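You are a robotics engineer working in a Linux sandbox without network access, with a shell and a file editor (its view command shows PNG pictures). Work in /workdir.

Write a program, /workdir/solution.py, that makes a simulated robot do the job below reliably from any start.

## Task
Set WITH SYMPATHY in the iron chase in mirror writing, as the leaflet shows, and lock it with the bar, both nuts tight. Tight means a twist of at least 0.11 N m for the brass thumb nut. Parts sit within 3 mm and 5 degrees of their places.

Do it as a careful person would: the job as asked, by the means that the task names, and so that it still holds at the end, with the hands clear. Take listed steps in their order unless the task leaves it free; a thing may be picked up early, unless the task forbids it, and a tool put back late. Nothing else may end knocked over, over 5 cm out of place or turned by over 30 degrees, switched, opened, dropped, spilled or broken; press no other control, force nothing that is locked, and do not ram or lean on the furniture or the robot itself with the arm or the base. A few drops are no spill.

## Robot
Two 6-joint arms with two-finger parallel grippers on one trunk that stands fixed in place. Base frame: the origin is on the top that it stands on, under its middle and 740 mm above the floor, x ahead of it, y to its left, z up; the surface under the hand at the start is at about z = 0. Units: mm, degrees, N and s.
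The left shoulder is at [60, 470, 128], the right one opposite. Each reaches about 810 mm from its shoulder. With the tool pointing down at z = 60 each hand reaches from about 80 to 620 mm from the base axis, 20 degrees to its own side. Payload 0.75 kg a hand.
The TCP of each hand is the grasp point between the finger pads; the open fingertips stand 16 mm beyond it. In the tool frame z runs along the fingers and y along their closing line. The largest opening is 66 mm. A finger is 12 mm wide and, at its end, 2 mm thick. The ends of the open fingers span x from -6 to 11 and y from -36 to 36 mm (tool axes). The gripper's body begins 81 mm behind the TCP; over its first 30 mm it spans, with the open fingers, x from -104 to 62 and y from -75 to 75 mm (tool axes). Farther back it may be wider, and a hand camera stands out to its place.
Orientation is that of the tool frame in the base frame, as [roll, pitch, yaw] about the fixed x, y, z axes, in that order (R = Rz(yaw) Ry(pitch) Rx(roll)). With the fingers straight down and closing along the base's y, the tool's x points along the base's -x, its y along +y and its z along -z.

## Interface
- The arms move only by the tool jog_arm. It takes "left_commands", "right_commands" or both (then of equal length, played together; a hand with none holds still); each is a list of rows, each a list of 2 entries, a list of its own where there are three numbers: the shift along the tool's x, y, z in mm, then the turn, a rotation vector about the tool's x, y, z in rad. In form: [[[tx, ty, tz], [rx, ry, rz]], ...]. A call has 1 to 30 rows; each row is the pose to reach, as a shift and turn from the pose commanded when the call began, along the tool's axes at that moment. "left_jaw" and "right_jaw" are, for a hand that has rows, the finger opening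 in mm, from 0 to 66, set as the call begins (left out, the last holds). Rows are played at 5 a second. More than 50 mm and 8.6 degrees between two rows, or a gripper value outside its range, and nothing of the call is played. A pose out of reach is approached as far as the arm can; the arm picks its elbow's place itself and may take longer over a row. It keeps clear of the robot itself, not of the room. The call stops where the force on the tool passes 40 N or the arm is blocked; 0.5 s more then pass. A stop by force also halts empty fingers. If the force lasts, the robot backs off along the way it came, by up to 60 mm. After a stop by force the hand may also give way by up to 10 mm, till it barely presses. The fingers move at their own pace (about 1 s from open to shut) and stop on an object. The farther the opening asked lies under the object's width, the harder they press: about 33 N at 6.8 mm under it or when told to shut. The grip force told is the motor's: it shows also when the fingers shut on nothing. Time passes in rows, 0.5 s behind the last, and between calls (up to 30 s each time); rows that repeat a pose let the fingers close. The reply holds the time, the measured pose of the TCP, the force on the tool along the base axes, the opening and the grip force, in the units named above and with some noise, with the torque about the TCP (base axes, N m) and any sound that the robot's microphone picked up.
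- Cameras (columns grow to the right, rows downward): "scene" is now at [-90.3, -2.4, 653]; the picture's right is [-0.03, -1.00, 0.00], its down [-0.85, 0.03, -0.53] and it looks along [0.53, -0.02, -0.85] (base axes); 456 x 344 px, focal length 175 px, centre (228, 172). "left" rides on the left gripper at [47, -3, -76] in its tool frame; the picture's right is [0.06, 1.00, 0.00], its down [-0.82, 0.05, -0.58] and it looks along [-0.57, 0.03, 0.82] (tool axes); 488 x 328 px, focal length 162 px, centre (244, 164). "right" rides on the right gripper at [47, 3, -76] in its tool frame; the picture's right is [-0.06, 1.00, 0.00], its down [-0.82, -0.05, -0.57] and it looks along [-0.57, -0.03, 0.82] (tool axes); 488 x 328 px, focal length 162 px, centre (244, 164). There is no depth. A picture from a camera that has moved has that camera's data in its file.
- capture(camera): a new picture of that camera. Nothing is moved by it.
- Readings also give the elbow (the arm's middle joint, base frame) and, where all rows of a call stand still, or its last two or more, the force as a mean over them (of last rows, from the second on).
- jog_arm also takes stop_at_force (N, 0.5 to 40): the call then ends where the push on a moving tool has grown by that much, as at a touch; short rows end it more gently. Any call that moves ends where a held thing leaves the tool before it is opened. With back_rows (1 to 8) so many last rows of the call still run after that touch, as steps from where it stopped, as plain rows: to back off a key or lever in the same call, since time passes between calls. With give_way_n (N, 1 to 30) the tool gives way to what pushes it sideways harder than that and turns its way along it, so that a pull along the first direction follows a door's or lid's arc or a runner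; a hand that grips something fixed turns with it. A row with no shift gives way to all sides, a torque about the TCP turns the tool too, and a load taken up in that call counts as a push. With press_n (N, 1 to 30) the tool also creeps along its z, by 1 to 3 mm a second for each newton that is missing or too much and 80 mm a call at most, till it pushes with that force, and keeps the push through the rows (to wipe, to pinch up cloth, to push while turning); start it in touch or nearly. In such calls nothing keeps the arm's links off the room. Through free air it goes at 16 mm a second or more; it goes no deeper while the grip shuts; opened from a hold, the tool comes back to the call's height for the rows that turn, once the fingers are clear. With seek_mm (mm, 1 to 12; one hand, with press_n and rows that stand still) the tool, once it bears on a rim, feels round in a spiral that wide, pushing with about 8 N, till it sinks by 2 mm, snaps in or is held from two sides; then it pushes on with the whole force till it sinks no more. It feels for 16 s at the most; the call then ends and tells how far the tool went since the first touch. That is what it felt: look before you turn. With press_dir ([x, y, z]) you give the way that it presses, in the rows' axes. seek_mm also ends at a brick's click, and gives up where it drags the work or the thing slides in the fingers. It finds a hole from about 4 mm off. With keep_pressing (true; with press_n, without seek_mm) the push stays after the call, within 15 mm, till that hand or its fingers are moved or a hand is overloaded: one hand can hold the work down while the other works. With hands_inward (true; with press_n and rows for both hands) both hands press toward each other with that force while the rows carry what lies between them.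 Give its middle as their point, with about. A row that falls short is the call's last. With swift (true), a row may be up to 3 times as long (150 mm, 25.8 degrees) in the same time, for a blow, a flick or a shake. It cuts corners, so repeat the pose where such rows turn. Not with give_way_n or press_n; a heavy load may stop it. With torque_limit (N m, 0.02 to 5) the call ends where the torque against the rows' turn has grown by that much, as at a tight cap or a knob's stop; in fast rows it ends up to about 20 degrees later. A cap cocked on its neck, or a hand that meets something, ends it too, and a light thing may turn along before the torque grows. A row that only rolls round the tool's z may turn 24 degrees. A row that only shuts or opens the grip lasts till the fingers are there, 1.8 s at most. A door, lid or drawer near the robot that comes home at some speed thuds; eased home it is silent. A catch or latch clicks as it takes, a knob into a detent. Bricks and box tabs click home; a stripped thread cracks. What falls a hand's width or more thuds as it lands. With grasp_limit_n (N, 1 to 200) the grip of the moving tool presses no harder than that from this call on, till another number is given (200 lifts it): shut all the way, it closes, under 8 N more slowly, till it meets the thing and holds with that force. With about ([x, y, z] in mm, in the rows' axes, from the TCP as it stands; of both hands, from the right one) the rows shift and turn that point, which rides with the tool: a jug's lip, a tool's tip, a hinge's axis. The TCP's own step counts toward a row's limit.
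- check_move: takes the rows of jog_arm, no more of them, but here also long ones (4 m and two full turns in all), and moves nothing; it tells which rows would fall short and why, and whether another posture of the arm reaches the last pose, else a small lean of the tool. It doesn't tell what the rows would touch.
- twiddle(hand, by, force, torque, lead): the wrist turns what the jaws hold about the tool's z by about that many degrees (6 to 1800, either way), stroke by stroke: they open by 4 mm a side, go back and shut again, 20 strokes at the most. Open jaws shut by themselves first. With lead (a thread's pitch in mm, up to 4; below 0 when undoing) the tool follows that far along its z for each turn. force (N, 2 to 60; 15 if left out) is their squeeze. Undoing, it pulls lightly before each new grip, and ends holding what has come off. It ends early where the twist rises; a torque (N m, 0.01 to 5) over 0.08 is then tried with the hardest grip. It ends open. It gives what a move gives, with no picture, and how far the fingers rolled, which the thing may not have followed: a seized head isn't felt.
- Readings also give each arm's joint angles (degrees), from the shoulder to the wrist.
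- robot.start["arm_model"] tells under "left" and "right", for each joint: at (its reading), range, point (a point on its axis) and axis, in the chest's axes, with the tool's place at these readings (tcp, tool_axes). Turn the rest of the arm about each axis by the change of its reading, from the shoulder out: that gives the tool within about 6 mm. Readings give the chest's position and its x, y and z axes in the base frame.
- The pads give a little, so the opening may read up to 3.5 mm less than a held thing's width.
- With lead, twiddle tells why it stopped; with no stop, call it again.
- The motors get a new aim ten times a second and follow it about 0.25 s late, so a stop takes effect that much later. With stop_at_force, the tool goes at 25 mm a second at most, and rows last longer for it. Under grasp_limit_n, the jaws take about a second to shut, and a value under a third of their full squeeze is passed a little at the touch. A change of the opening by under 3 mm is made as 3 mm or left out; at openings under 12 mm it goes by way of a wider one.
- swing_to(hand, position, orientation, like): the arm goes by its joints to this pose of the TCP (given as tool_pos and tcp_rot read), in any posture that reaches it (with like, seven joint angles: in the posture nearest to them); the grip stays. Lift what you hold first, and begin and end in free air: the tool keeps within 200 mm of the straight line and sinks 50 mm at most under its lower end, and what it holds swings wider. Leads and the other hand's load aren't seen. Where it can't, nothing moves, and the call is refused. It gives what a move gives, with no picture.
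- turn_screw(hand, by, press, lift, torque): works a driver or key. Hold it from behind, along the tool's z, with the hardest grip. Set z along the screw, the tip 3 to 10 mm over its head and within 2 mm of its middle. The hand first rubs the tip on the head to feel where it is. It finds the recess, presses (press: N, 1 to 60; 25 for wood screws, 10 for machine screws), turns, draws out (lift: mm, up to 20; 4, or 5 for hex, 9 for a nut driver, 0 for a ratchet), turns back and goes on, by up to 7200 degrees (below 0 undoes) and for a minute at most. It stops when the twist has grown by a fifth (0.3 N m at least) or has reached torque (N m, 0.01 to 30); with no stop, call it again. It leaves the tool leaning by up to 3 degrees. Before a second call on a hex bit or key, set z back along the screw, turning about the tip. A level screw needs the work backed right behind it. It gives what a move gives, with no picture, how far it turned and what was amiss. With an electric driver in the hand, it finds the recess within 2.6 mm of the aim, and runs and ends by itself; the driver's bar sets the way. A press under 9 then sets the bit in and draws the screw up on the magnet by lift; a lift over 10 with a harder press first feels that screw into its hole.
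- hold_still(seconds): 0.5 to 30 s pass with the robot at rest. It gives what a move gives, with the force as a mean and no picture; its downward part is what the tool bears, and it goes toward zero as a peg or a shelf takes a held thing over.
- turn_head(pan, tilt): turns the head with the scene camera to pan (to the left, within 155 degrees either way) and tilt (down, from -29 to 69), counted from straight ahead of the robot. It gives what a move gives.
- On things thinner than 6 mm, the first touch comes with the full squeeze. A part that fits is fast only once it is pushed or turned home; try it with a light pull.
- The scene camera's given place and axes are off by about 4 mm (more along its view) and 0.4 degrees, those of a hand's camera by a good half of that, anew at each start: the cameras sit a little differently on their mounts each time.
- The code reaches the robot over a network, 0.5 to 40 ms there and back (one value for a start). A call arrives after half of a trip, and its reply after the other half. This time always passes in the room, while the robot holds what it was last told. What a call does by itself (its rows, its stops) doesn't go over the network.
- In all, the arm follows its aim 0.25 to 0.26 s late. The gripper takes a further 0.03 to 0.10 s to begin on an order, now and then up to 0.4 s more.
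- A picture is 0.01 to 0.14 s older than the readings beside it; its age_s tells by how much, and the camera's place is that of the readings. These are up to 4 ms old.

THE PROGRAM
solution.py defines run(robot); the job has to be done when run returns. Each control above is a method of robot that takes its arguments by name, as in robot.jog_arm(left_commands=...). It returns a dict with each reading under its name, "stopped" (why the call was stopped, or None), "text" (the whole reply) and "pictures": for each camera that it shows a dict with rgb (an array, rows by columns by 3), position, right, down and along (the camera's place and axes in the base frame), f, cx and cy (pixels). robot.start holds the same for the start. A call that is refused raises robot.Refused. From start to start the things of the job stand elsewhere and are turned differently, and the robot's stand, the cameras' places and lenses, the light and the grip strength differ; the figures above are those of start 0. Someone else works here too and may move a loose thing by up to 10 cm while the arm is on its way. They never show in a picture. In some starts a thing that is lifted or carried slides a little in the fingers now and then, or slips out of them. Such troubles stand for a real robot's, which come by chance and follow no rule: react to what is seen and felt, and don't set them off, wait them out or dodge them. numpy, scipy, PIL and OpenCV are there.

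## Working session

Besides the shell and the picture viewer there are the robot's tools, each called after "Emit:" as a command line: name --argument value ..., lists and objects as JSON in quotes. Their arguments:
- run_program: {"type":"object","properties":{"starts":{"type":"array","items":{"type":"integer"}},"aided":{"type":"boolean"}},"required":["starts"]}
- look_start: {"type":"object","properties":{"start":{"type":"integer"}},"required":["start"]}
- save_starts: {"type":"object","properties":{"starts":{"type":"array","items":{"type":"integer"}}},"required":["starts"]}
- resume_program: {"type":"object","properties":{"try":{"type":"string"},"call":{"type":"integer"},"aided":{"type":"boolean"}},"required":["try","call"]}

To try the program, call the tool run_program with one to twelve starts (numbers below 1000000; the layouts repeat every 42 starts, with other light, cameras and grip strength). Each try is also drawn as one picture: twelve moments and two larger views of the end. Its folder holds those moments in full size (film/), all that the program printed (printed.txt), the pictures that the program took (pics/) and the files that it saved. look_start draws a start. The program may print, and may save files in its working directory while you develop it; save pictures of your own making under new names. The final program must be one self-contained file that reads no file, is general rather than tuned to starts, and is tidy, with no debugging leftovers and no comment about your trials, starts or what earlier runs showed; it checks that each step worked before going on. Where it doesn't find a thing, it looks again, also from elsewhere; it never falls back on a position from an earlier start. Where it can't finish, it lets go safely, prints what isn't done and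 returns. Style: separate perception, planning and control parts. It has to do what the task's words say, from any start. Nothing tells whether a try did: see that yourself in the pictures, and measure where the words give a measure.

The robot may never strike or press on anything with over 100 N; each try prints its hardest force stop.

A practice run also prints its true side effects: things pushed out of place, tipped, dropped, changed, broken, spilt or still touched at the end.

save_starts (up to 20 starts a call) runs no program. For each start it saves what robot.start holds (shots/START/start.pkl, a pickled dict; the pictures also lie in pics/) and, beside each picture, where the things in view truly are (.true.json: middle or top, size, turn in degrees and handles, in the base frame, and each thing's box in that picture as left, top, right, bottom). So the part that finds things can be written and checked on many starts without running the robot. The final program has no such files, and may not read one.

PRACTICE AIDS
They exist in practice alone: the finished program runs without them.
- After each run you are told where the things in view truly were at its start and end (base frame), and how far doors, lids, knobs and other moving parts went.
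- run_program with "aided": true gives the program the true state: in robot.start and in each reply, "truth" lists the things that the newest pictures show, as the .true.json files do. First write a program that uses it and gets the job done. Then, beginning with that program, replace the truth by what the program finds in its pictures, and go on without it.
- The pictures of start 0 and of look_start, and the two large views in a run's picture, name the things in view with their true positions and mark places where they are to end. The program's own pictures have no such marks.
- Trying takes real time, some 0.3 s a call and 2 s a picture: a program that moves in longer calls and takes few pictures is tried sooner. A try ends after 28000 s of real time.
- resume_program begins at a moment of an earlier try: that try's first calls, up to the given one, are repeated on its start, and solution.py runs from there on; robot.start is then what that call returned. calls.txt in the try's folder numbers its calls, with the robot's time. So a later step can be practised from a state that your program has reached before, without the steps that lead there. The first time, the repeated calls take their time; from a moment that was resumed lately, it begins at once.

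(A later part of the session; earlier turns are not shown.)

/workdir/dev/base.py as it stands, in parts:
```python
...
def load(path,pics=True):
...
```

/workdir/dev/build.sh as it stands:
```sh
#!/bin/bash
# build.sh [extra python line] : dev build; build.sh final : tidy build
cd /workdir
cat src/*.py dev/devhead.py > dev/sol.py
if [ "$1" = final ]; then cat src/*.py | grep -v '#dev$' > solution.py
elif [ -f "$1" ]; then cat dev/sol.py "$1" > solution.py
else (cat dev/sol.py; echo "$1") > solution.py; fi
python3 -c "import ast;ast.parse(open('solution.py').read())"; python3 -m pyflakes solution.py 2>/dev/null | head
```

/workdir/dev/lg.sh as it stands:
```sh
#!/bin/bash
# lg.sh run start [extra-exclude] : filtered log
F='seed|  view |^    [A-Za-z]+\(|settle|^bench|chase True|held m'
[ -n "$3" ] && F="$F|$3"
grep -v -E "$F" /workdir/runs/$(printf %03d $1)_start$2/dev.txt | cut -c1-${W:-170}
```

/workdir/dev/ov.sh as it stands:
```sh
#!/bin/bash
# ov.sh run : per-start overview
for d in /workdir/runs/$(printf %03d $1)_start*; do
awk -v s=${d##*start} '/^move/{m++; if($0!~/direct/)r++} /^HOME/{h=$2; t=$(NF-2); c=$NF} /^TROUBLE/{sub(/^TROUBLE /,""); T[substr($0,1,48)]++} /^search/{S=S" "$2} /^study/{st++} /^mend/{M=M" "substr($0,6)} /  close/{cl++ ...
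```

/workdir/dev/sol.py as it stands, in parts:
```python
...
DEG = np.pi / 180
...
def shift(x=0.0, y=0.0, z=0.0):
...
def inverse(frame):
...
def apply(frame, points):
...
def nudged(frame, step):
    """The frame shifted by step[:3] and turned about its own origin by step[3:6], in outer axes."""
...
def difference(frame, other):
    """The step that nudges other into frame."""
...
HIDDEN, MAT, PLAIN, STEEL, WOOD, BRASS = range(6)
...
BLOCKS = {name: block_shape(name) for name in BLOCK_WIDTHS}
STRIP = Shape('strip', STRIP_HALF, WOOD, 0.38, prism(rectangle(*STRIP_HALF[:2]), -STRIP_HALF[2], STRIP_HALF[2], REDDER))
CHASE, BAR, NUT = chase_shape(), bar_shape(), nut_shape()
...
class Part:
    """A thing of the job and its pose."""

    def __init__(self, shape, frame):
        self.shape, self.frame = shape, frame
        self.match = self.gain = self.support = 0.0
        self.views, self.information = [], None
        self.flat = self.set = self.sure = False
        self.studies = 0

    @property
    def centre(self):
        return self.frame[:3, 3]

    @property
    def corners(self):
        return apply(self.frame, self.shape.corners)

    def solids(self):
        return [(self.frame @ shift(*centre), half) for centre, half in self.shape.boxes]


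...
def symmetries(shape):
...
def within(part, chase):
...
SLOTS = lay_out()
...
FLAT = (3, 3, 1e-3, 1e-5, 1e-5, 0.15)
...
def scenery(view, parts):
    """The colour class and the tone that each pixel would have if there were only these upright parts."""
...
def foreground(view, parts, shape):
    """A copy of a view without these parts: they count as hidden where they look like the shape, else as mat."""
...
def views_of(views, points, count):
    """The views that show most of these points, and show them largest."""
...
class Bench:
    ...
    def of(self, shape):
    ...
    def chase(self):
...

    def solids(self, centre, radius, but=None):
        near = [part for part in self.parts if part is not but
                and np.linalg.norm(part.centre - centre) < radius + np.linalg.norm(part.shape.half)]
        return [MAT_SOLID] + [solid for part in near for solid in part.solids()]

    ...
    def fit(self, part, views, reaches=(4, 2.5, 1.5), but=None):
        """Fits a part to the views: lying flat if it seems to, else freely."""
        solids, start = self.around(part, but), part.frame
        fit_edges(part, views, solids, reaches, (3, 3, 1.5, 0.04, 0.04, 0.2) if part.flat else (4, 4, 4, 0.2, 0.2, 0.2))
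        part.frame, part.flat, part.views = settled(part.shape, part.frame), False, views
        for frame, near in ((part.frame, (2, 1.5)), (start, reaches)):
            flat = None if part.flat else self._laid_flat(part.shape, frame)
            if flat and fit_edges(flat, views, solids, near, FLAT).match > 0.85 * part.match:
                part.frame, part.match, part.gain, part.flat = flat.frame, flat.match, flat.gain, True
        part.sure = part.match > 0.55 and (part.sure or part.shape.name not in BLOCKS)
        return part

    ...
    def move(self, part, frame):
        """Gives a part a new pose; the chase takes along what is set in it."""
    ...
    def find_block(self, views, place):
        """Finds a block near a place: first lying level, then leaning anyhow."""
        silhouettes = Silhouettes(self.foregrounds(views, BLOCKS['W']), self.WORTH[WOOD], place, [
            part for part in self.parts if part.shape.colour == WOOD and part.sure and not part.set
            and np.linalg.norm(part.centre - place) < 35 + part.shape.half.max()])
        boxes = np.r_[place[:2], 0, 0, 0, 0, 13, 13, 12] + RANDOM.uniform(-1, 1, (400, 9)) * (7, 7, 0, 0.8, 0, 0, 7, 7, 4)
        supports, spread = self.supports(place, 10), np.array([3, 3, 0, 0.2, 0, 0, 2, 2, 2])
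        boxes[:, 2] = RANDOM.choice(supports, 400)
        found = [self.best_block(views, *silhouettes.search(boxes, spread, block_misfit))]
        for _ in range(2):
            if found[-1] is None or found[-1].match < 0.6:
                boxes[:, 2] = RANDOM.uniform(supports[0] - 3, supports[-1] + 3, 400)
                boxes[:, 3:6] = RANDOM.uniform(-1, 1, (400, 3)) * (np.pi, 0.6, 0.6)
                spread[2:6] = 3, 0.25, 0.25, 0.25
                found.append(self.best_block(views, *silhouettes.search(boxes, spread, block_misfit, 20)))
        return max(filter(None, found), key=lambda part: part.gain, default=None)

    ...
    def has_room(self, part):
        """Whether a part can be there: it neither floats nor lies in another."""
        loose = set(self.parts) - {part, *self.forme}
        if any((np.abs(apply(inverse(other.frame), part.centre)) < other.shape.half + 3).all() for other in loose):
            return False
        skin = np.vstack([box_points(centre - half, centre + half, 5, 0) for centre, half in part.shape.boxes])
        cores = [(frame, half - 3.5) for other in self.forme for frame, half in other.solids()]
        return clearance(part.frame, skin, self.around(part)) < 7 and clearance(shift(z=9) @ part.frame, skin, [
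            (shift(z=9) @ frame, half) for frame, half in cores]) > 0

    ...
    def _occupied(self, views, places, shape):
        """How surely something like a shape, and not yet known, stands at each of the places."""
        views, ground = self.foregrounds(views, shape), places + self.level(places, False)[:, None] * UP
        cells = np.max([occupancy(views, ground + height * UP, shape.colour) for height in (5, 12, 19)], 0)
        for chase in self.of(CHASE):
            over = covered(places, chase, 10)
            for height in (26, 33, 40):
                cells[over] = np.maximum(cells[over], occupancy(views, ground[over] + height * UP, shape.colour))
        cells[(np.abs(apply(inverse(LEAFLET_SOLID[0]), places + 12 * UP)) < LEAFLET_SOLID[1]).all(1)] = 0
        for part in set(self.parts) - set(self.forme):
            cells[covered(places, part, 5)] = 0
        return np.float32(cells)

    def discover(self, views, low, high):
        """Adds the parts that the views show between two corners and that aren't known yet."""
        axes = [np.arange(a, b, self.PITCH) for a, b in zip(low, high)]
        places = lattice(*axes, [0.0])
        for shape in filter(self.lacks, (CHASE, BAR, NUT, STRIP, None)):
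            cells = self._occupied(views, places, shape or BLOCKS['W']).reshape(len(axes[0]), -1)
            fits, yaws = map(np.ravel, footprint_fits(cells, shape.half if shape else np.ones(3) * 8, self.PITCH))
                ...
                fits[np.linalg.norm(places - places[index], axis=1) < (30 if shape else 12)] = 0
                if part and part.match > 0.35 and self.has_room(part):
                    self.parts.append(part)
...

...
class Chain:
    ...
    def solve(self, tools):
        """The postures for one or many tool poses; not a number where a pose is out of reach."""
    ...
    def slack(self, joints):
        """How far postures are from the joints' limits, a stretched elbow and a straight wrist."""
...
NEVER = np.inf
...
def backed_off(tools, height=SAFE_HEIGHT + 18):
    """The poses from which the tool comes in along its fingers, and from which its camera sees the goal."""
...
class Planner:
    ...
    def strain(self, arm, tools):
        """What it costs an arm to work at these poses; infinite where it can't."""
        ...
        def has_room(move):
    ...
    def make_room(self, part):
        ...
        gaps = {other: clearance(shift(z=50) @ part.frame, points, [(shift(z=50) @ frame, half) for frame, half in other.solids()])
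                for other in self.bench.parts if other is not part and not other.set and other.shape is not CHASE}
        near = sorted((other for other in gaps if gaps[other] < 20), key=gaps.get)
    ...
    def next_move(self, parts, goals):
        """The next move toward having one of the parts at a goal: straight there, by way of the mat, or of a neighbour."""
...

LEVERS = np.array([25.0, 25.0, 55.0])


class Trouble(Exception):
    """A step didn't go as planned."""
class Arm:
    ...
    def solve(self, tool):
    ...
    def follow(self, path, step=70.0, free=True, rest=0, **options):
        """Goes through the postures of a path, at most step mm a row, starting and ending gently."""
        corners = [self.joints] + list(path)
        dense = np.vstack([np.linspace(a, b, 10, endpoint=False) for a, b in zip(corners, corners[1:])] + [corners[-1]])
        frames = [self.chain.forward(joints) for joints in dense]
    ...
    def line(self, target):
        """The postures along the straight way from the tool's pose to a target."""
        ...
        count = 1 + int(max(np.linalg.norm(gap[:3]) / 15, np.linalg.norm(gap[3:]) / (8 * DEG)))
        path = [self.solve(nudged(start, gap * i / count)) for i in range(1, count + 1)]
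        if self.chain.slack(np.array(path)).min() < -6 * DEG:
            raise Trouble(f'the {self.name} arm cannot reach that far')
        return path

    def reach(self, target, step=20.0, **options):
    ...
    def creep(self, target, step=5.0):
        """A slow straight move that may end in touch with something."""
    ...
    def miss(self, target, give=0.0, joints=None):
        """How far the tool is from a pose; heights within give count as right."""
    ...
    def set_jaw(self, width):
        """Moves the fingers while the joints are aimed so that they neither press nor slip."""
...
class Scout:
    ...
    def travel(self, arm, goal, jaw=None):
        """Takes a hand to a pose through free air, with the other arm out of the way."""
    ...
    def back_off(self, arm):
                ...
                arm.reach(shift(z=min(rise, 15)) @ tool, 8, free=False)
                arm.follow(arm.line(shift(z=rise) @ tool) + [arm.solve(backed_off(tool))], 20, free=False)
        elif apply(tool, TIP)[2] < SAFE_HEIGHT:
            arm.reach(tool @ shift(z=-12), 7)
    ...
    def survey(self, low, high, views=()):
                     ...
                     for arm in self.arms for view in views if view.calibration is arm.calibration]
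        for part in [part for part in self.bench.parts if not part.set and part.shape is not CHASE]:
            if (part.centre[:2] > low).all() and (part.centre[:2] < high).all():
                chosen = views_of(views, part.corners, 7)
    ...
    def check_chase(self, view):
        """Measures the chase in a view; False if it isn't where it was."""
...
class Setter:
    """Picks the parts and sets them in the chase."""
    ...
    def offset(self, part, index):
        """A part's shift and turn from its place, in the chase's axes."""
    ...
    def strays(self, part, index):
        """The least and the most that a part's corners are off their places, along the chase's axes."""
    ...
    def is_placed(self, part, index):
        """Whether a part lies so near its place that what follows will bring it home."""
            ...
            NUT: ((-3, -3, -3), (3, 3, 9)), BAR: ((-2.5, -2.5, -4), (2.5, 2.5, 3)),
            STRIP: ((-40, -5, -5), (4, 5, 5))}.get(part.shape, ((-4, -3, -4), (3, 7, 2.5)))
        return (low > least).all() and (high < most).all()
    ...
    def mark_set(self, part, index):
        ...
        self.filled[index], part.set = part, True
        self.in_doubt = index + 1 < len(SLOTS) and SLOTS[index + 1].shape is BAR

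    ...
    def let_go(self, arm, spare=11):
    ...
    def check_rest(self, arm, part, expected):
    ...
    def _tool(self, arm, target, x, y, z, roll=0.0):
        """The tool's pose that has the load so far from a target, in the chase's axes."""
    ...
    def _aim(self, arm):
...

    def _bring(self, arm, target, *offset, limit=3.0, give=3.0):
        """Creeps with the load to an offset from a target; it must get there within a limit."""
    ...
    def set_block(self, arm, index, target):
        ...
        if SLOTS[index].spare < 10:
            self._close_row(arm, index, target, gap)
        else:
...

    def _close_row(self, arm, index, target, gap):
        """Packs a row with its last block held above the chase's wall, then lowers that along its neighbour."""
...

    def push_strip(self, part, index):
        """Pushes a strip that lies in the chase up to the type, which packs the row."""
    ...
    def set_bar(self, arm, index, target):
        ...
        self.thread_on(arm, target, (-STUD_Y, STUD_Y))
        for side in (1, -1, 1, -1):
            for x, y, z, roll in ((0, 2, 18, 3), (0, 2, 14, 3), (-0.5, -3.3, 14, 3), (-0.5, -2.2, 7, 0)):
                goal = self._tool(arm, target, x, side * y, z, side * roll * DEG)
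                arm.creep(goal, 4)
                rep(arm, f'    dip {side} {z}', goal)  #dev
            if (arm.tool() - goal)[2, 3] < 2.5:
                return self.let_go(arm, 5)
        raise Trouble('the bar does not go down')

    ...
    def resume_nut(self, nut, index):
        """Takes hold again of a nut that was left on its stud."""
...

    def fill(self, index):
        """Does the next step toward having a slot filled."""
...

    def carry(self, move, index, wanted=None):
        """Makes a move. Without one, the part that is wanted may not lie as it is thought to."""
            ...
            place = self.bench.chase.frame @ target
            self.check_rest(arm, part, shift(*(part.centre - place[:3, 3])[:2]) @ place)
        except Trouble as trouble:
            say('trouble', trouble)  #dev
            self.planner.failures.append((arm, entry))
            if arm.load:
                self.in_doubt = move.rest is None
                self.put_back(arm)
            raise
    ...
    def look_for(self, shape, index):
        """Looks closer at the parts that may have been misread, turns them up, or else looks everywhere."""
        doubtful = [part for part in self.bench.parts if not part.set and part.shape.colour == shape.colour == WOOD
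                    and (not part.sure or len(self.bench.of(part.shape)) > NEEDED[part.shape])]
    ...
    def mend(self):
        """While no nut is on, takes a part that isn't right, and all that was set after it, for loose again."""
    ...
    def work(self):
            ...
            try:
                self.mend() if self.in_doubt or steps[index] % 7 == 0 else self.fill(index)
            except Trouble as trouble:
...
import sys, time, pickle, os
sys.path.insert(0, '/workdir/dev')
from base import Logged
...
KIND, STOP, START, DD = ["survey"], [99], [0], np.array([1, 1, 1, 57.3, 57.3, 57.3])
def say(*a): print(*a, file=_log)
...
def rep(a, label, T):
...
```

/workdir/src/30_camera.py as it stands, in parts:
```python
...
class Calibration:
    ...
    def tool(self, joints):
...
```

```bash
cd /workdir; export W=150; for s in 120 121 122 123; do echo "== $s"; dev/lg.sh 30 $s 'turn |back |home |read ' | grep -B5 -A3 -E '^trouble the (grip|fingers|right arm cannot)' | grep -v ^TROUBLE; done; dev/lg.sh 30 120 | grep -E '^move|^study|^   ->|rest' | head -64 | cut -c1-130
```

```text
== 120
HOME 7 S [-0.58  0.09  0.   -0.   -0.    0.03] t 478.7 cpu 29
move 8 Y(3.0,-308.7,22.5) y-94 t0 m0.87 g183 v7F right cost 0.3 open 44 tilt 0 roll 0 direct
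    pick 0.17264737555148524 Y(2.9,-308.6,22.5) y-94 t0 m0.87 g40 v0?
    at t 486.9 [ 0.1  0.6  0.9 -0.1  0.2  0.2] F [-0.7, 0.0, 1.5] o 44.0 0.1
    shut t 489.4 [0.2 0.9 1.  0.  0.2 0.4] F [-0.3, 0.5, -0.5] o 0.0 15.6
trouble the grip on the Y failed
move 8 Y(2.9,-308.6,22.5) y-94 t0 m0.87 g183 v8F right cost 0.3 open 44 tilt 0 roll 0 direct
    pick None Y(4.5,-308.8,22.5) y-94 t0 m0.16 g-19 v0?
== 121
    rest strip(-41.2,-8.0,23.7) y12 t0 m0.81 g34 v1F [-0.44  0.06  0.    0.   -0.    0.05]
HOME 6 strip [-0.46  0.19 -0.    0.   -0.    0.03] t 351.9 cpu 20
move 7 S(-39.9,194.1,22.5) y-113 t0 m0.88 g178 v6F right cost 4.3 open 44 tilt 20 roll 0 direct
    pick 0.45861344816461436 S(-39.7,194.3,22.5) y-113 t0 m0.84 g40 v0?
    at t 362.6 [ 0.3 -0.4 -3.7 -0.5  0.2 -0. ] F [-2.5, -7.1, 0.1] o 43.8 0.1
trouble the fingers did not get round a part
move 7 S(-39.7,194.3,22.5) y-113 t0 m0.88 g178 v7F left cost 5.4 open 44 tilt 30 roll 0 direct
    pick 0.7817739694314015 S(-40.2,194.0,22.5) y-112 t0 m0.80 g36 v0?
--
    rest S(-47.1,-88.3,28.8) y-78 t0 m0.72 g29 v1F [ 0.18 -0.22 -0.   -0.   -0.    0.54]
HOME 7 S [-0.76  0.15 -0.   -0.   -0.    0.54] t 403.2 cpu 21
move 8 Y(73.9,-222.7,22.5) y23 t0 m0.85 g188 v7F right cost 0.7 open 44 tilt 10 roll 0 direct
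    pick 0.17561070279635518 Y(73.9,-222.6,22.5) y23 t0 m0.91 g45 v0?
    at t 416.4 [-4.9 -1.5 -0.8  0.3 -0.1  0. ] F [-3.5, -1.8, 0.8] o 43.8 0.0
trouble the fingers did not get round a part
move 8 Y(-162.0,-292.8,11.5) y-155 t0 m0.89 g259 v7F right cost 1.1 open 44 tilt 10 roll 0 direct
    pick 0.2764930484845386 Y(-161.9,-292.7,11.5) y-154 t0 m0.88 g34 v0?
--
HOME 8 Y [-0.61 -0.08 -0.    0.   -0.    0.32] t 459.5 cpu 22
move 9 M(-67.9,266.2,22.5) y82 t0 m0.79 g172 v5F left cost 3.4 open 44 tilt 20 roll 0 direct
    pick 0.34622982864246926 M(-67.7,266.5,22.5) y82 t0 m0.77 g45 v0?
    at t 468.7 [ 0.4  0.2  2.  -0.2  0.1 -0.1] F [0.7, -1.3, 1.1] o 43.8 0.0
    shut t 474.7 [-0.1 -0.2  1.2 -1.   1.2 -0.1] F [1.1, -1.1, -0.5] o 0.0 17.6
trouble the grip on the M failed
move 9 M(-67.7,266.5,22.5) y82 t0 m0.79 g172 v6F left cost 4.0 open 44 tilt 20 roll 0 direct
    pick None M(-68.4,265.6,22.5) y89 t0 m0.23 g-16 v0?
== 122
HOME 11 A [-2.87  0.32  0.   -0.    0.   -0.98] t 586.5 cpu 30
move 12 T(25.8,-226.9,22.5) y-142 t0 m0.76 g111 v5F right cost 6.6 open 44 tilt 30 roll 0 direct
    pick 0.6503124067214657 T(26.1,-226.7,22.5) y-141 t0 m0.79 g28 v0?
    at t 598.9 [ 0.6 -1.1 -2.5 -0.5  0.3  0.2] F [-0.5, -1.2, 0.8] o 43.9 0.1
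    shut t 609.6 [ 0.6 -0.3  0.4 -1.4  0.8  0.3] F [-0.1, -0.5, -0.1] o 28.8 28.1
trouble the right arm cannot reach that far
    down t 624.7 [ 1.4  0.2  1.  -0.1 -0.1  0.2] F [0.8, -0.4, 4.1] o 28.8 27.8
    rest T(-43.3,-199.9,22.5) y-30 t0 m0.93 g36 v1F [ 2.73  0.06  0.    0.   -0.    0.17]
--
   -> Y(-5.9,-252.6,22.5) y-103 t0 m0.76 g221 v8F Y(-5.9,-252.6,22.5) y-103 t0 m0.76 g223 v8F
move 14 Y(-5.9,-252.6,22.5) y-103 t0 m0.76 g223 v8F left cost 4.6 open 44 tilt 30 roll 0 direct
    pick 0.36308190276166585 Y(-5.6,-252.8,22.5) y-103 t0 m0.91 g44 v0?
    at t 759.8 [ 2.3 -0.6  1.3 -0.6  0.3  0.1] F [-3.9, 4.9, 0.1] o 43.9 0.0
trouble the fingers did not get round a part
move 14 Y(-5.6,-252.8,22.5) y-103 t0 m0.76 g223 v8F left cost 4.9 open 44 tilt 30 roll 0 direct
    pick 0.4757879948948777 Y(-5.7,-252.7,22.5) y-102 t0 m0.75 g32 v0?
== 123
HOME 11 A [-0.23  1.15 -0.   -0.   -0.    0.41] t 545.0 cpu 26
move 12 T(82.0,-283.9,22.5) y-81 t0 m0.85 g141 v6F right cost 5.6 open 44 tilt 30 roll 0 direct
    pick 0.291317292351934 T(81.8,-283.8,22.5) y-81 t0 m0.93 g37 v0?
    at t 554.3 [ 1.7 -0.1 -0.4  0.  -0.2 -0. ] F [-2.3, -2.2, 1.2] o 43.8 0.0
    shut t 558.2 [0.1 0.1 0.4 0.1 0.3 0.1] F [-0.4, -0.3, 0.2] o 28.8 32.2
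trouble the right arm cannot reach that far
    down t 570.0 [ 0.3 -0.7 -0.9  0.4  0.1  0.1] F [1.7, -0.2, 2.9] o 28.8 33.1
    rest T(-67.2,-175.6,22.5) y-29 t0 m0.81 g29 v1F [ 1.76 -0.6  -0.    0.    0.    0.89]
study A(-165.5,373.1,14.9) y111 t90 m0.84 g127 v6F?
   -> A(-165.5,373.1,14.9) y111 t90 m0.80 g198 v8F? A(-165.5,373.1,14.9) y111 t90 m0.80 g198 v8F?
study S(-158.0,212.5,8.9) y78 t90 m0.73 g113 v7F?
   -> S(-158.0,212.6,8.9) y57 t90 m0.74 g171 v8F? S(-158.0,212.6,8.9) y61 t90 m0.74 g172 v8F?
study A(-169.1,23.4,9.7) y-31 t179 m0.74 g99 v7?
   -> H(-169.6,23.6,10.9) y-27 t90 m0.80 g206 v8F? H(-169.6,23.6,10.9) y-25 t90 m0.80 g206 v8F?
move 0 butterfly(-126.8,-155.3,22.5) y-121 t0 m0.87 g285 v7F right cost 0.6 open 44 tilt 0 roll 0 direct
    rest butterfly(-5.2,-63.6,28.8) y-90 t0 m0.89 g45 v1F [-0.73  0.38 -0.   -0.   -0.    0.07]
move 1 W(-155.1,287.2,16.7) y-87 t27 m0.78 g231 v7 left cost 3.5 open 43 tilt 3 roll 0 [-46.   250.    24.91]
    rest W(-45.9,247.6,22.5) y-119 t0 m0.90 g52 v1F [ 0.14 -2.44  0.    0.   -0.    1.24]
move 1 W(-45.9,247.6,22.5) y-119 t0 m0.90 g52 v1F left cost 1.3 open 44 tilt 10 roll 0 direct
    rest W(-5.5,-27.1,28.8) y-90 t0 m0.88 g46 v1F [-0.76  0.13 -0.    0.   -0.    0.26]
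move 2 I(129.7,0.4,22.5) y-129 t0 m0.84 g150 v7F right cost 3.7 open 44 tilt 30 roll 0 direct
    rest I(-5.1,-3.4,28.8) y-90 t0 m0.89 g26 v1F [-0.83  0.02 -0.    0.    0.    0.53]
move 3 T(-24.7,-367.9,22.5) y-154 t0 m0.86 g170 v7F right cost 0.7 open 44 tilt 10 roll 0 direct
    rest T(-6.6,8.7,28.8) y-90 t0 m0.86 g33 v1F [-0.68  0.02 -0.   -0.    0.   -0.22]
move 4 H(-149.4,93.7,18.9) y-43 t31 m0.78 g196 v7 left cost 5.6 open 36 tilt 26 roll 0 [-23.   225.    24.91]
    rest H(-22.2,224.8,22.5) y-90 t0 m0.94 g47 v1F [ 0.79 -0.21  0.    0.    0.    0.05]
move 4 H(-22.2,224.8,22.5) y-90 t0 m0.94 g47 v1F left cost 0.5 open 44 tilt 0 roll 0 direct
    rest H(-5.2,29.2,28.8) y-90 t0 m0.79 g36 v1F [-0.64  0.49 -0.   -0.   -0.    0.36]
move 5 butterfly(-47.6,425.9,11.5) y155 t0 m0.81 g244 v6F left cost 0.5 open 44 tilt 0 roll 0 direct
    rest butterfly(-5.2,63.6,28.8) y-90 t0 m0.88 g46 v1F [-0.25 -0.33 -0.   -0.   -0.   -0.23]
move 6 strip(94.8,-294.5,17.4) y10 t0 m0.92 g216 v7F right cost 0.4 open 28 tilt 0 roll 0 direct
    rest strip(-41.3,1.6,23.7) y180 t0 m0.85 g26 v1F [-0.29  1.76 -0.   -0.    0.   -0.33]
    rest strip(-41.2,0.7,23.7) y179 t0 m0.91 g44 v1F [ 0.09 -0.87  0.    0.   -0.   -0.17]
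    rest strip(-27.0,0.1,23.7) y0 t0 m0.83 g33 v1F [-0.55 -0.07 -0.    0.   -0.    0.15]
move 7 S(-158.0,212.6,8.9) y61 t90 m0.74 g172 v8F? left cost 6.4 open 36 tilt 0 roll 0 [-69.   250.    19.95]
    rest S(-69.4,248.3,20.0) y4 t90 m0.64 g19 v1F? [-0.44 -1.73  0.   -0.    0.03  0.79]
move 7 S(-71.6,247.0,20.0) y49 t90 m0.78 g20 v1F? left cost 10.0 open 44 tilt 30 roll 0 [ -69.   -150.     24.87]
    rest S(-70.8,-144.9,22.5) y89 t0 m0.52 g12 v1F? [-1.79  5.08  0.    0.    0.   -0.58]
study S(-70.8,-144.9,22.5) y89 t0 m0.52 g12 v1F?
   -> S(-70.6,-144.0,22.5) y-91 t180 m0.81 g104 v4F? S(-70.6,-144.0,22.5) y-91 t180 m0.81 g104 v4F?
move 7 S(-70.6,-144.0,22.5) y-91 t180 m0.81 g104 v4F? right cost 5.5 open 44 tilt 40 roll 0 [ -69.   -175.     21.81]
    rest S(-67.7,-178.0,19.9) y136 t90 m0.88 g25 v1F? [ 1.35 -3.01 -0.    0.    0.    1.24]
study T(-67.4,-178.1,20.4) y-170 t90 m0.88 g25 v1F?
   -> S(-67.8,-177.9,19.9) y-71 t90 m0.86 g139 v4F? S(-67.8,-177.9,19.9) y-72 t90 m0.86 g139 v4F?
move 7 S(-67.8,-177.9,19.9) y-71 t90 m0.86 g139 v4F? right cost 7.6 open 44 tilt 30 roll 0 [ -69.   -225.     24.87]
    rest S(-63.1,-229.3,22.5) y150 t0 m0.84 g38 v1F? [ 5.93 -4.26  0.   -0.    0.   -0.18]
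move 7 S(-63.1,-229.3,22.5) y150 t0 m0.84 g38 v1F right cost 0.3 open 44 tilt 0 roll 0 direct
    rest S(-49.2,-77.0,28.8) y-90 t0 m0.84 g41 v1F [-0.5  -0.35  0.   -0.   -0.    0.05]
move 8 Y(3.0,-308.7,22.5) y-94 t0 m0.87 g183 v7F right cost 0.3 open 44 tilt 0 roll 0 direct
move 8 Y(2.9,-308.6,22.5) y-94 t0 m0.87 g183 v8F right cost 0.3 open 44 tilt 0 roll 0 direct
move 8 Y(-43.0,-350.5,22.5) y-97 t0 m0.84 g102 v3F right cost 0.3 open 44 tilt 0 roll 0 direct
    rest Y(-48.8,-57.5,28.8) y-90 t0 m0.76 g31 v1F [-0.57 -0.14  0.   -0.    0.    0.09]
move 9 M(-126.8,145.1,22.5) y89 t0 m0.80 g263 v7F left cost 3.2 open 39 tilt 10 roll 0 direct
    rest M(-49.0,-33.4,28.8) y-90 t0 m0.79 g44 v1F [-0.47  0.75 -0.    0.    0.    0.32]
move 10 P(-176.1,-360.0,11.5) y96 t0 m0.69 g152 v7F right cost 5.7 open 34 tilt 40 roll 0 [ -69.   -250.     27.67]
    rest P(-68.5,-252.4,25.9) y-151 t90 m0.71 g28 v1F [ 0.47 -2.41  0.   -0.   -0.   -0.56]
move 10 P(-68.5,-252.4,25.9) y-151 t90 m0.71 g28 v1F right cost 5.2 open 34 tilt 40 roll 0 [ -69.   -225.     24.91]
    rest P(-67.8,-225.5,22.5) y60 t0 m0.84 g37 v1F [ 1.25 -0.52  0.   -0.    0.    0.26]
move 10 P(-67.8,-225.5,22.5) y60 t0 m0.84 g37 v1F right cost 0.4 open 44 tilt 0 roll 0 direct
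    rest P(-50.5,-9.2,28.8) y-90 t0 m0.68 g26 v1F [-1.13  0.77  0.   -0.   -0.    0.19]
move 11 A(-165.5,373.1,14.9) y111 t90 m0.80 g198 v8F? left cost 7.6 open 37 tilt 40 roll 0 [-46.   250.    24.84]
    rest A(-45.5,250.7,22.4) y-166 t90 m0.81 g23 v1F? [ 0.54  0.72  0.   -0.    0.    0.98]
move 11 A(-45.5,250.7,22.4) y-166 t90 m0.81 g23 v1F? left cost 7.0 open 44 tilt 40 roll 0 [-23.   225.    24.31]
    rest A(-22.6,225.3,22.5) y-119 t0 m0.94 g51 v1F? [0.4  0.25 0.   0.   0.   1.16]
move 11 A(-22.6,225.3,22.5) y-119 t0 m0.94 g51 v1F left cost 0.8 open 44 tilt 0 roll 0 direct
    rest A(-48.8,11.2,28.8) y-90 t0 m0.81 g35 v1F [-0.72  0.3  -0.    0.    0.   -0.05]
move 12 T(-81.9,138.0,22.5) y-123 t0 m0.84 g198 v7F left cost 0.8 open 44 tilt 0 roll 0 direct
    rest T(-48.9,32.0,28.8) y-90 t0 m0.85 g32 v1F [-0.39  0.06 -0.   -0.   -0.   -0.26]
move 13 H(-169.6,23.6,10.9) y-27 t90 m0.80 g206 v8F? left cost 4.1 open 44 tilt 10 roll 0 [-46.   200.    21.95]
    rest H(-46.5,199.3,22.0) y46 t90 m0.79 g16 v1F? [-0.48 -0.68  0.    0.   -0.   -7.18]
study A(-46.5,199.3,22.5) y-157 t180 m0.89 g20 v1F?
   -> A(-46.4,199.5,20.8) y23 t178 m0.79 g102 v4? Y(-45.5,199.8,21.2) y-157 t180 m0.82 g106 v4?
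```

```bash
cd /workdir; cat > tmp/p4.py <<'E'
import sys; sys.path.insert(0,'/workdir/dev'); from ed import *
sub('40',"near, FLAT).match > 0.85 * part.match:","near, FLAT).match > (0.75 if part.shape is STRIP else 0.85) * part.match:")
sub('40',"if part and part.match > 0.35 and self.has_room(part):","if part and part.match > (0.45 if self.forme and within(part, self.chase) else 0.35) and self.has_room(part):")
# arm
sub('70','''        corners = [self.joints] + list(path)
''','''        if self.chain.slack(np.array(path)).min() < -6 * DEG:
            raise Trouble(f'the {self.name} arm cannot reach that far')
        corners = [self.joints] + list(path)
''')
sub('70','''        path = [self.solve(nudged(start, gap * i / count)) for i in range(1, count + 1)]
        if self.chain.slack(np.array(path)).min() < -6 * DEG:
            raise Trouble(f'the {self.name} arm cannot reach that far')
        return path
''','''        return [self.solve(nudged(start, gap * i / count)) for i in range(1, count + 1)]
''')
sub('80','''                arm.follow(arm.line(shift(z=rise) @ tool) + [arm.solve(backed_off(tool))], 20, free=False)
''','''                path = [joints for joints in arm.line(shift(z=rise) @ tool) if arm.chain.slack(joints) > 0]
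                arm.follow(path + [arm.solve(backed_off(tool))], 20, free=False)
''')
sub('80','''        for part in [part for part in self.bench.parts if not part.set and part.shape is not CHASE]:
            if (part.centre''','''        for view in views_of(views, self.bench.chase.corners, 2) if self.bench.of(CHASE) else ():
            if np.linalg.norm(view.frame[:3, 3] - self.bench.chase.centre) < 240:
                self.check_chase(view)
        for part in self.bench.loose:
            if (part.centre''')
sub('40','''    def solids(self, centre, radius, but=None):''','''    @property
    def loose(self):
        return [part for part in self.parts if not part.set and part.shape is not CHASE]

    def solids(self, centre, radius, but=None):''')
sub('40','''        loose = set(self.parts) - {part, *self.forme}
        if any((np.abs(apply(inverse(other.frame), part.centre)) < other.shape.half + 3).all() for other in loose):
''','''        if any((np.abs(apply(inverse(other.frame), part.centre)) < other.shape.half + 3).all() for other in self.loose):
''')
sub('40','for part in set(self.parts) - set(self.forme):','for part in self.loose:')
sub('40','''            part for part in self.parts if part.shape.colour == WOOD and part.sure and not part.set
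''','''            part for part in self.loose if part.shape.colour == WOOD and part.sure
''')
sub('60','for other in self.bench.parts if other is not part and not other.set and other.shape is not CHASE}','for other in self.bench.loose if other is not part}')
sub('80',"STRIP: ((-40, -5, -5), (4, 5, 5))}","STRIP: ((-40, -9, -5), (5, 9, 5))}")
sub('80',"self.in_doubt = index + 1 < len(SLOTS) and SLOTS[index + 1].shape is BAR","self.in_doubt |= index + 1 < len(SLOTS) and SLOTS[index + 1].shape is BAR")
cut('80','    def _bring(self','    def push_strip','''    def _bring(self, arm, target, *offset, limit=6.0):
        """Creeps with the load to an offset from a target, within a limit. Returns the offset that it has got to."""
        goal = self._tool(arm, target, *offset)
        arm.creep(goal, 4)
        rep(arm, '    bring' + str(np.round(offset[:3], 1)), goal)  #dev
        if arm.miss(goal, 3) > limit:
            raise Trouble(f'the {arm.load.shape.name} met something on its way')
        return difference(inverse(self.bench.chase.frame) @ arm.tool() @ arm.held, target)[:3]

    def set_block(self, arm, index, target):
        """Lowers a block beside its place, slides it against the back and its neighbour, and eases off.

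        The narrow I would topple under the push along the row, so the next block slides it home."""
        neighbour = index > 0 and SLOTS[index - 1].shape is not STRIP
        gap = max(self.strays(self.filled[index - 1], index - 1)[1][1], 0) if neighbour else 0
        self.scout.travel(arm, self._tool(arm, target, -4, gap + 4, 45))
        self._aim(arm)
        arm.reach(self._tool(arm, target, -4, gap + 4, 28), 12)
        if SLOTS[index].spare < 10:
            self._close_row(arm, index, target, gap)
        else:
            self._bring(arm, target, -4, gap + 4, 1.5, limit=3)
            self._bring(arm, target, 1.2, gap + 3, 1.2)
            if arm.load.shape is not BLOCKS['I']:
                y = self._bring(arm, target, 1.2, -2.2, 1.5)[1]
                self._bring(arm, target, 1.2, y + 0.8, 1.5)
        self.let_go(arm)

    def _close_row(self, arm, index, target, gap):
        """Packs a row with its last block held above the chase's wall, then lowers that along its neighbour."""
        for ease in (-0.6, 0.4, -1.3, 1):
            self._bring(arm, target, -2.5, gap + 3, 16, limit=3.5)
            y = self._bring(arm, target, -2.5, -2, 15.5)[1]
            if self._bring(arm, target, -2.5, y + ease, 5.5, limit=NEVER)[2] < 10.2:
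                self._bring(arm, target, -2.5, y + 0.6, 1.5, limit=3.5)
                return self._bring(arm, target, 1.2, y + 0.6, 1.5)
            self._bring(arm, target, -2.5, y + 1, 27, limit=NEVER)
            self._aim(arm)
        raise Trouble(f'the {arm.load.shape.name} does not fit in its row')

    def set_strip(self, arm, index, target):
        """Dips one end of a strip in, touches the wall with it, and lays the strip a finger's room from the type."""
        back = min(SLOTS[index].spare - 1.3, 15)
        entry = -back + 2.5 * (back < 15)
        self.scout.travel(arm, self._tool(arm, target, entry, 3.5, 45))
        self._aim(arm)
        arm.reach(self._tool(arm, target, entry, 3.5, 32, DIP), 12)
        for side in (1, -1):
            for x, y, z in ((entry, 3.5, 18.5), (-back, 3.5, 17), (-back, 3.5, 13), (-back, -2.3, 13)):
                self._bring(arm, target, x, side * y, z, side * DIP)
            if self._bring(arm, target, -back, -side, 3, limit=NEVER)[2] < 8:
                return self.let_go(arm, 5)
        raise Trouble('the strip does not go down')

''')
cut('80','        for side in (1, -1, 1, -1):','        raise Trouble(\'the bar does not go down','''        for side in (1, -1, 1, -1):
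            for x, y, z in ((0, 2, 18), (0, 2, 12.5), (-0.5, -3.3, 12.5)):
                self._bring(arm, target, x, side * y, z, side * DIP, limit=NEVER)
            if self._bring(arm, target, -0.5, side * -2.2, 6, limit=NEVER)[2] < 10:
                return self.let_go(arm, 5)
''')
sub('70',"LEVERS = np.array([25.0, 25.0, 55.0])","LEVERS = np.array([25.0, 25.0, 55.0])\nDIP = 3 * DEG")
cut('80','    def fill(self','    def carry(self','''    def strangers(self, index):
        """The loose parts that lie in or on the chase, save one that is in the place to be filled next."""
        return [part for part in self.bench.loose if within(part, self.bench.chase)
                and not (part.shape is SLOTS[index].shape and self.is_placed(part, index))]

    def fill(self, index):
        """Does the next step toward having a slot filled. What doesn't belong in the chase is taken out first."""
        slot, strangers = SLOTS[index], self.strangers(index)
        if index in self.started:
            return self.resume_nut(self.started[index][0], index)
        loose = [part for part in self.bench.loose if part.shape is slot.shape]
        for part in loose:
            if self.is_placed(part, index):
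                return {STRIP: self.push_strip, NUT: self.resume_nut}.get(slot.shape, self.mark_set)(part, index)
        others = [part for part in strangers if part not in loose or self.in_doubt]
        clearing = next(filter(None, map(self.planner.relay, others)), None)
        parts = [part for part in loose if part in strangers] or [part for part in loose if part.sure] or loose
        if clearing or set(others) - set(loose):
            self.carry(clearing, index, others[0])
        elif parts:
            goals = [self.bench.chase.frame @ slot.frame @ turned for turned in symmetries(slot.shape)]
            self.carry(self.planner.next_move(parts, goals), index, parts[0])
        else:
            self.look_for(slot.shape, index)

''')
sub('80','''            self.check_rest(arm, part, shift(*(part.centre - place[:3, 3])[:2]) @ place)
''','''            self.check_rest(arm, part, shift(*(part.centre - place[:3, 3])[:2]) @ place)
            self.in_doubt = not self.is_placed(part, index)
''')
sub('80',"                self.in_doubt = move.rest is None\n","                self.in_doubt |= move.rest is None\n")
sub('80',"self.mend() if self.in_doubt or steps[index] % 7 == 0 else self.fill(index)","self.mend() if self.in_doubt and not self.strangers(index) or steps[index] % 8 == 0 else self.fill(index)")
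sub('80',"doubtful = [part for part in self.bench.parts if not part.set and part.shape.colour == shape.colour == WOOD","doubtful = [part for part in self.bench.loose if part.shape.colour == shape.colour == WOOD")
sub('80','def _close_row(self, arm, index, target, gap)','def _close_row(self, arm, target, gap)')
sub('80','self._close_row(arm, index, target, gap)','self._close_row(arm, target, gap)')
E
python3 tmp/p4.py; cat > dev/x_drop.py <<'E'

_take, _rng, _done = Setter.take, None, set()
def take(self, move):
    global _rng
    _take(self, move)
    _rng = _rng or np.random.default_rng(int(os.getcwd().split('start')[-1]))
    i, arm = self.filled.index(None), move.pick.arm
    if move.rest is not None or i in _done: return
    _done.add(i)
    if _rng.random() > {STRIP: .4, BAR: .6, NUT: .5}.get(move.part.shape, .1 if i < 4 else .25): return
    target = inverse(self.bench.chase.frame) @ move.target
    for k in range(6):
        step = _rng.uniform(-1, 1, 6) * (7, 7, 3, 0, 0, .1) + (0, 0, 46, 0, 0, 0)
        if _rng.random() < .55: step += np.r_[_rng.uniform(-1, 1, 2) * (45, 75) - target[:2, 3], 0, 0, 0, _rng.uniform(-.7, .7)]
        goal = self.bench.chase.frame @ nudged(target, step) @ inverse(arm.held)
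        if self.planner.strain(arm, goal) < 8: break
    else: return
    self.scout.travel(arm, goal)
    say('INJECT', i, move.part.shape.name, step * DD, 't', arm.reply['clock'])
    arm.set_jaw(60)
    raise Trouble('injected drop')
Setter.take = take
E
dev/build.sh dev/x_drop.py
```

```text
(no output)
```

```bash
cd /workdir; sed -i 's/self.in_doubt = not self.is_placed(part, index)/self.in_doubt |= not self.is_placed(part, index)/' src/80*; dev/build.sh dev/x_drop.py
```

```text
(no output)
```

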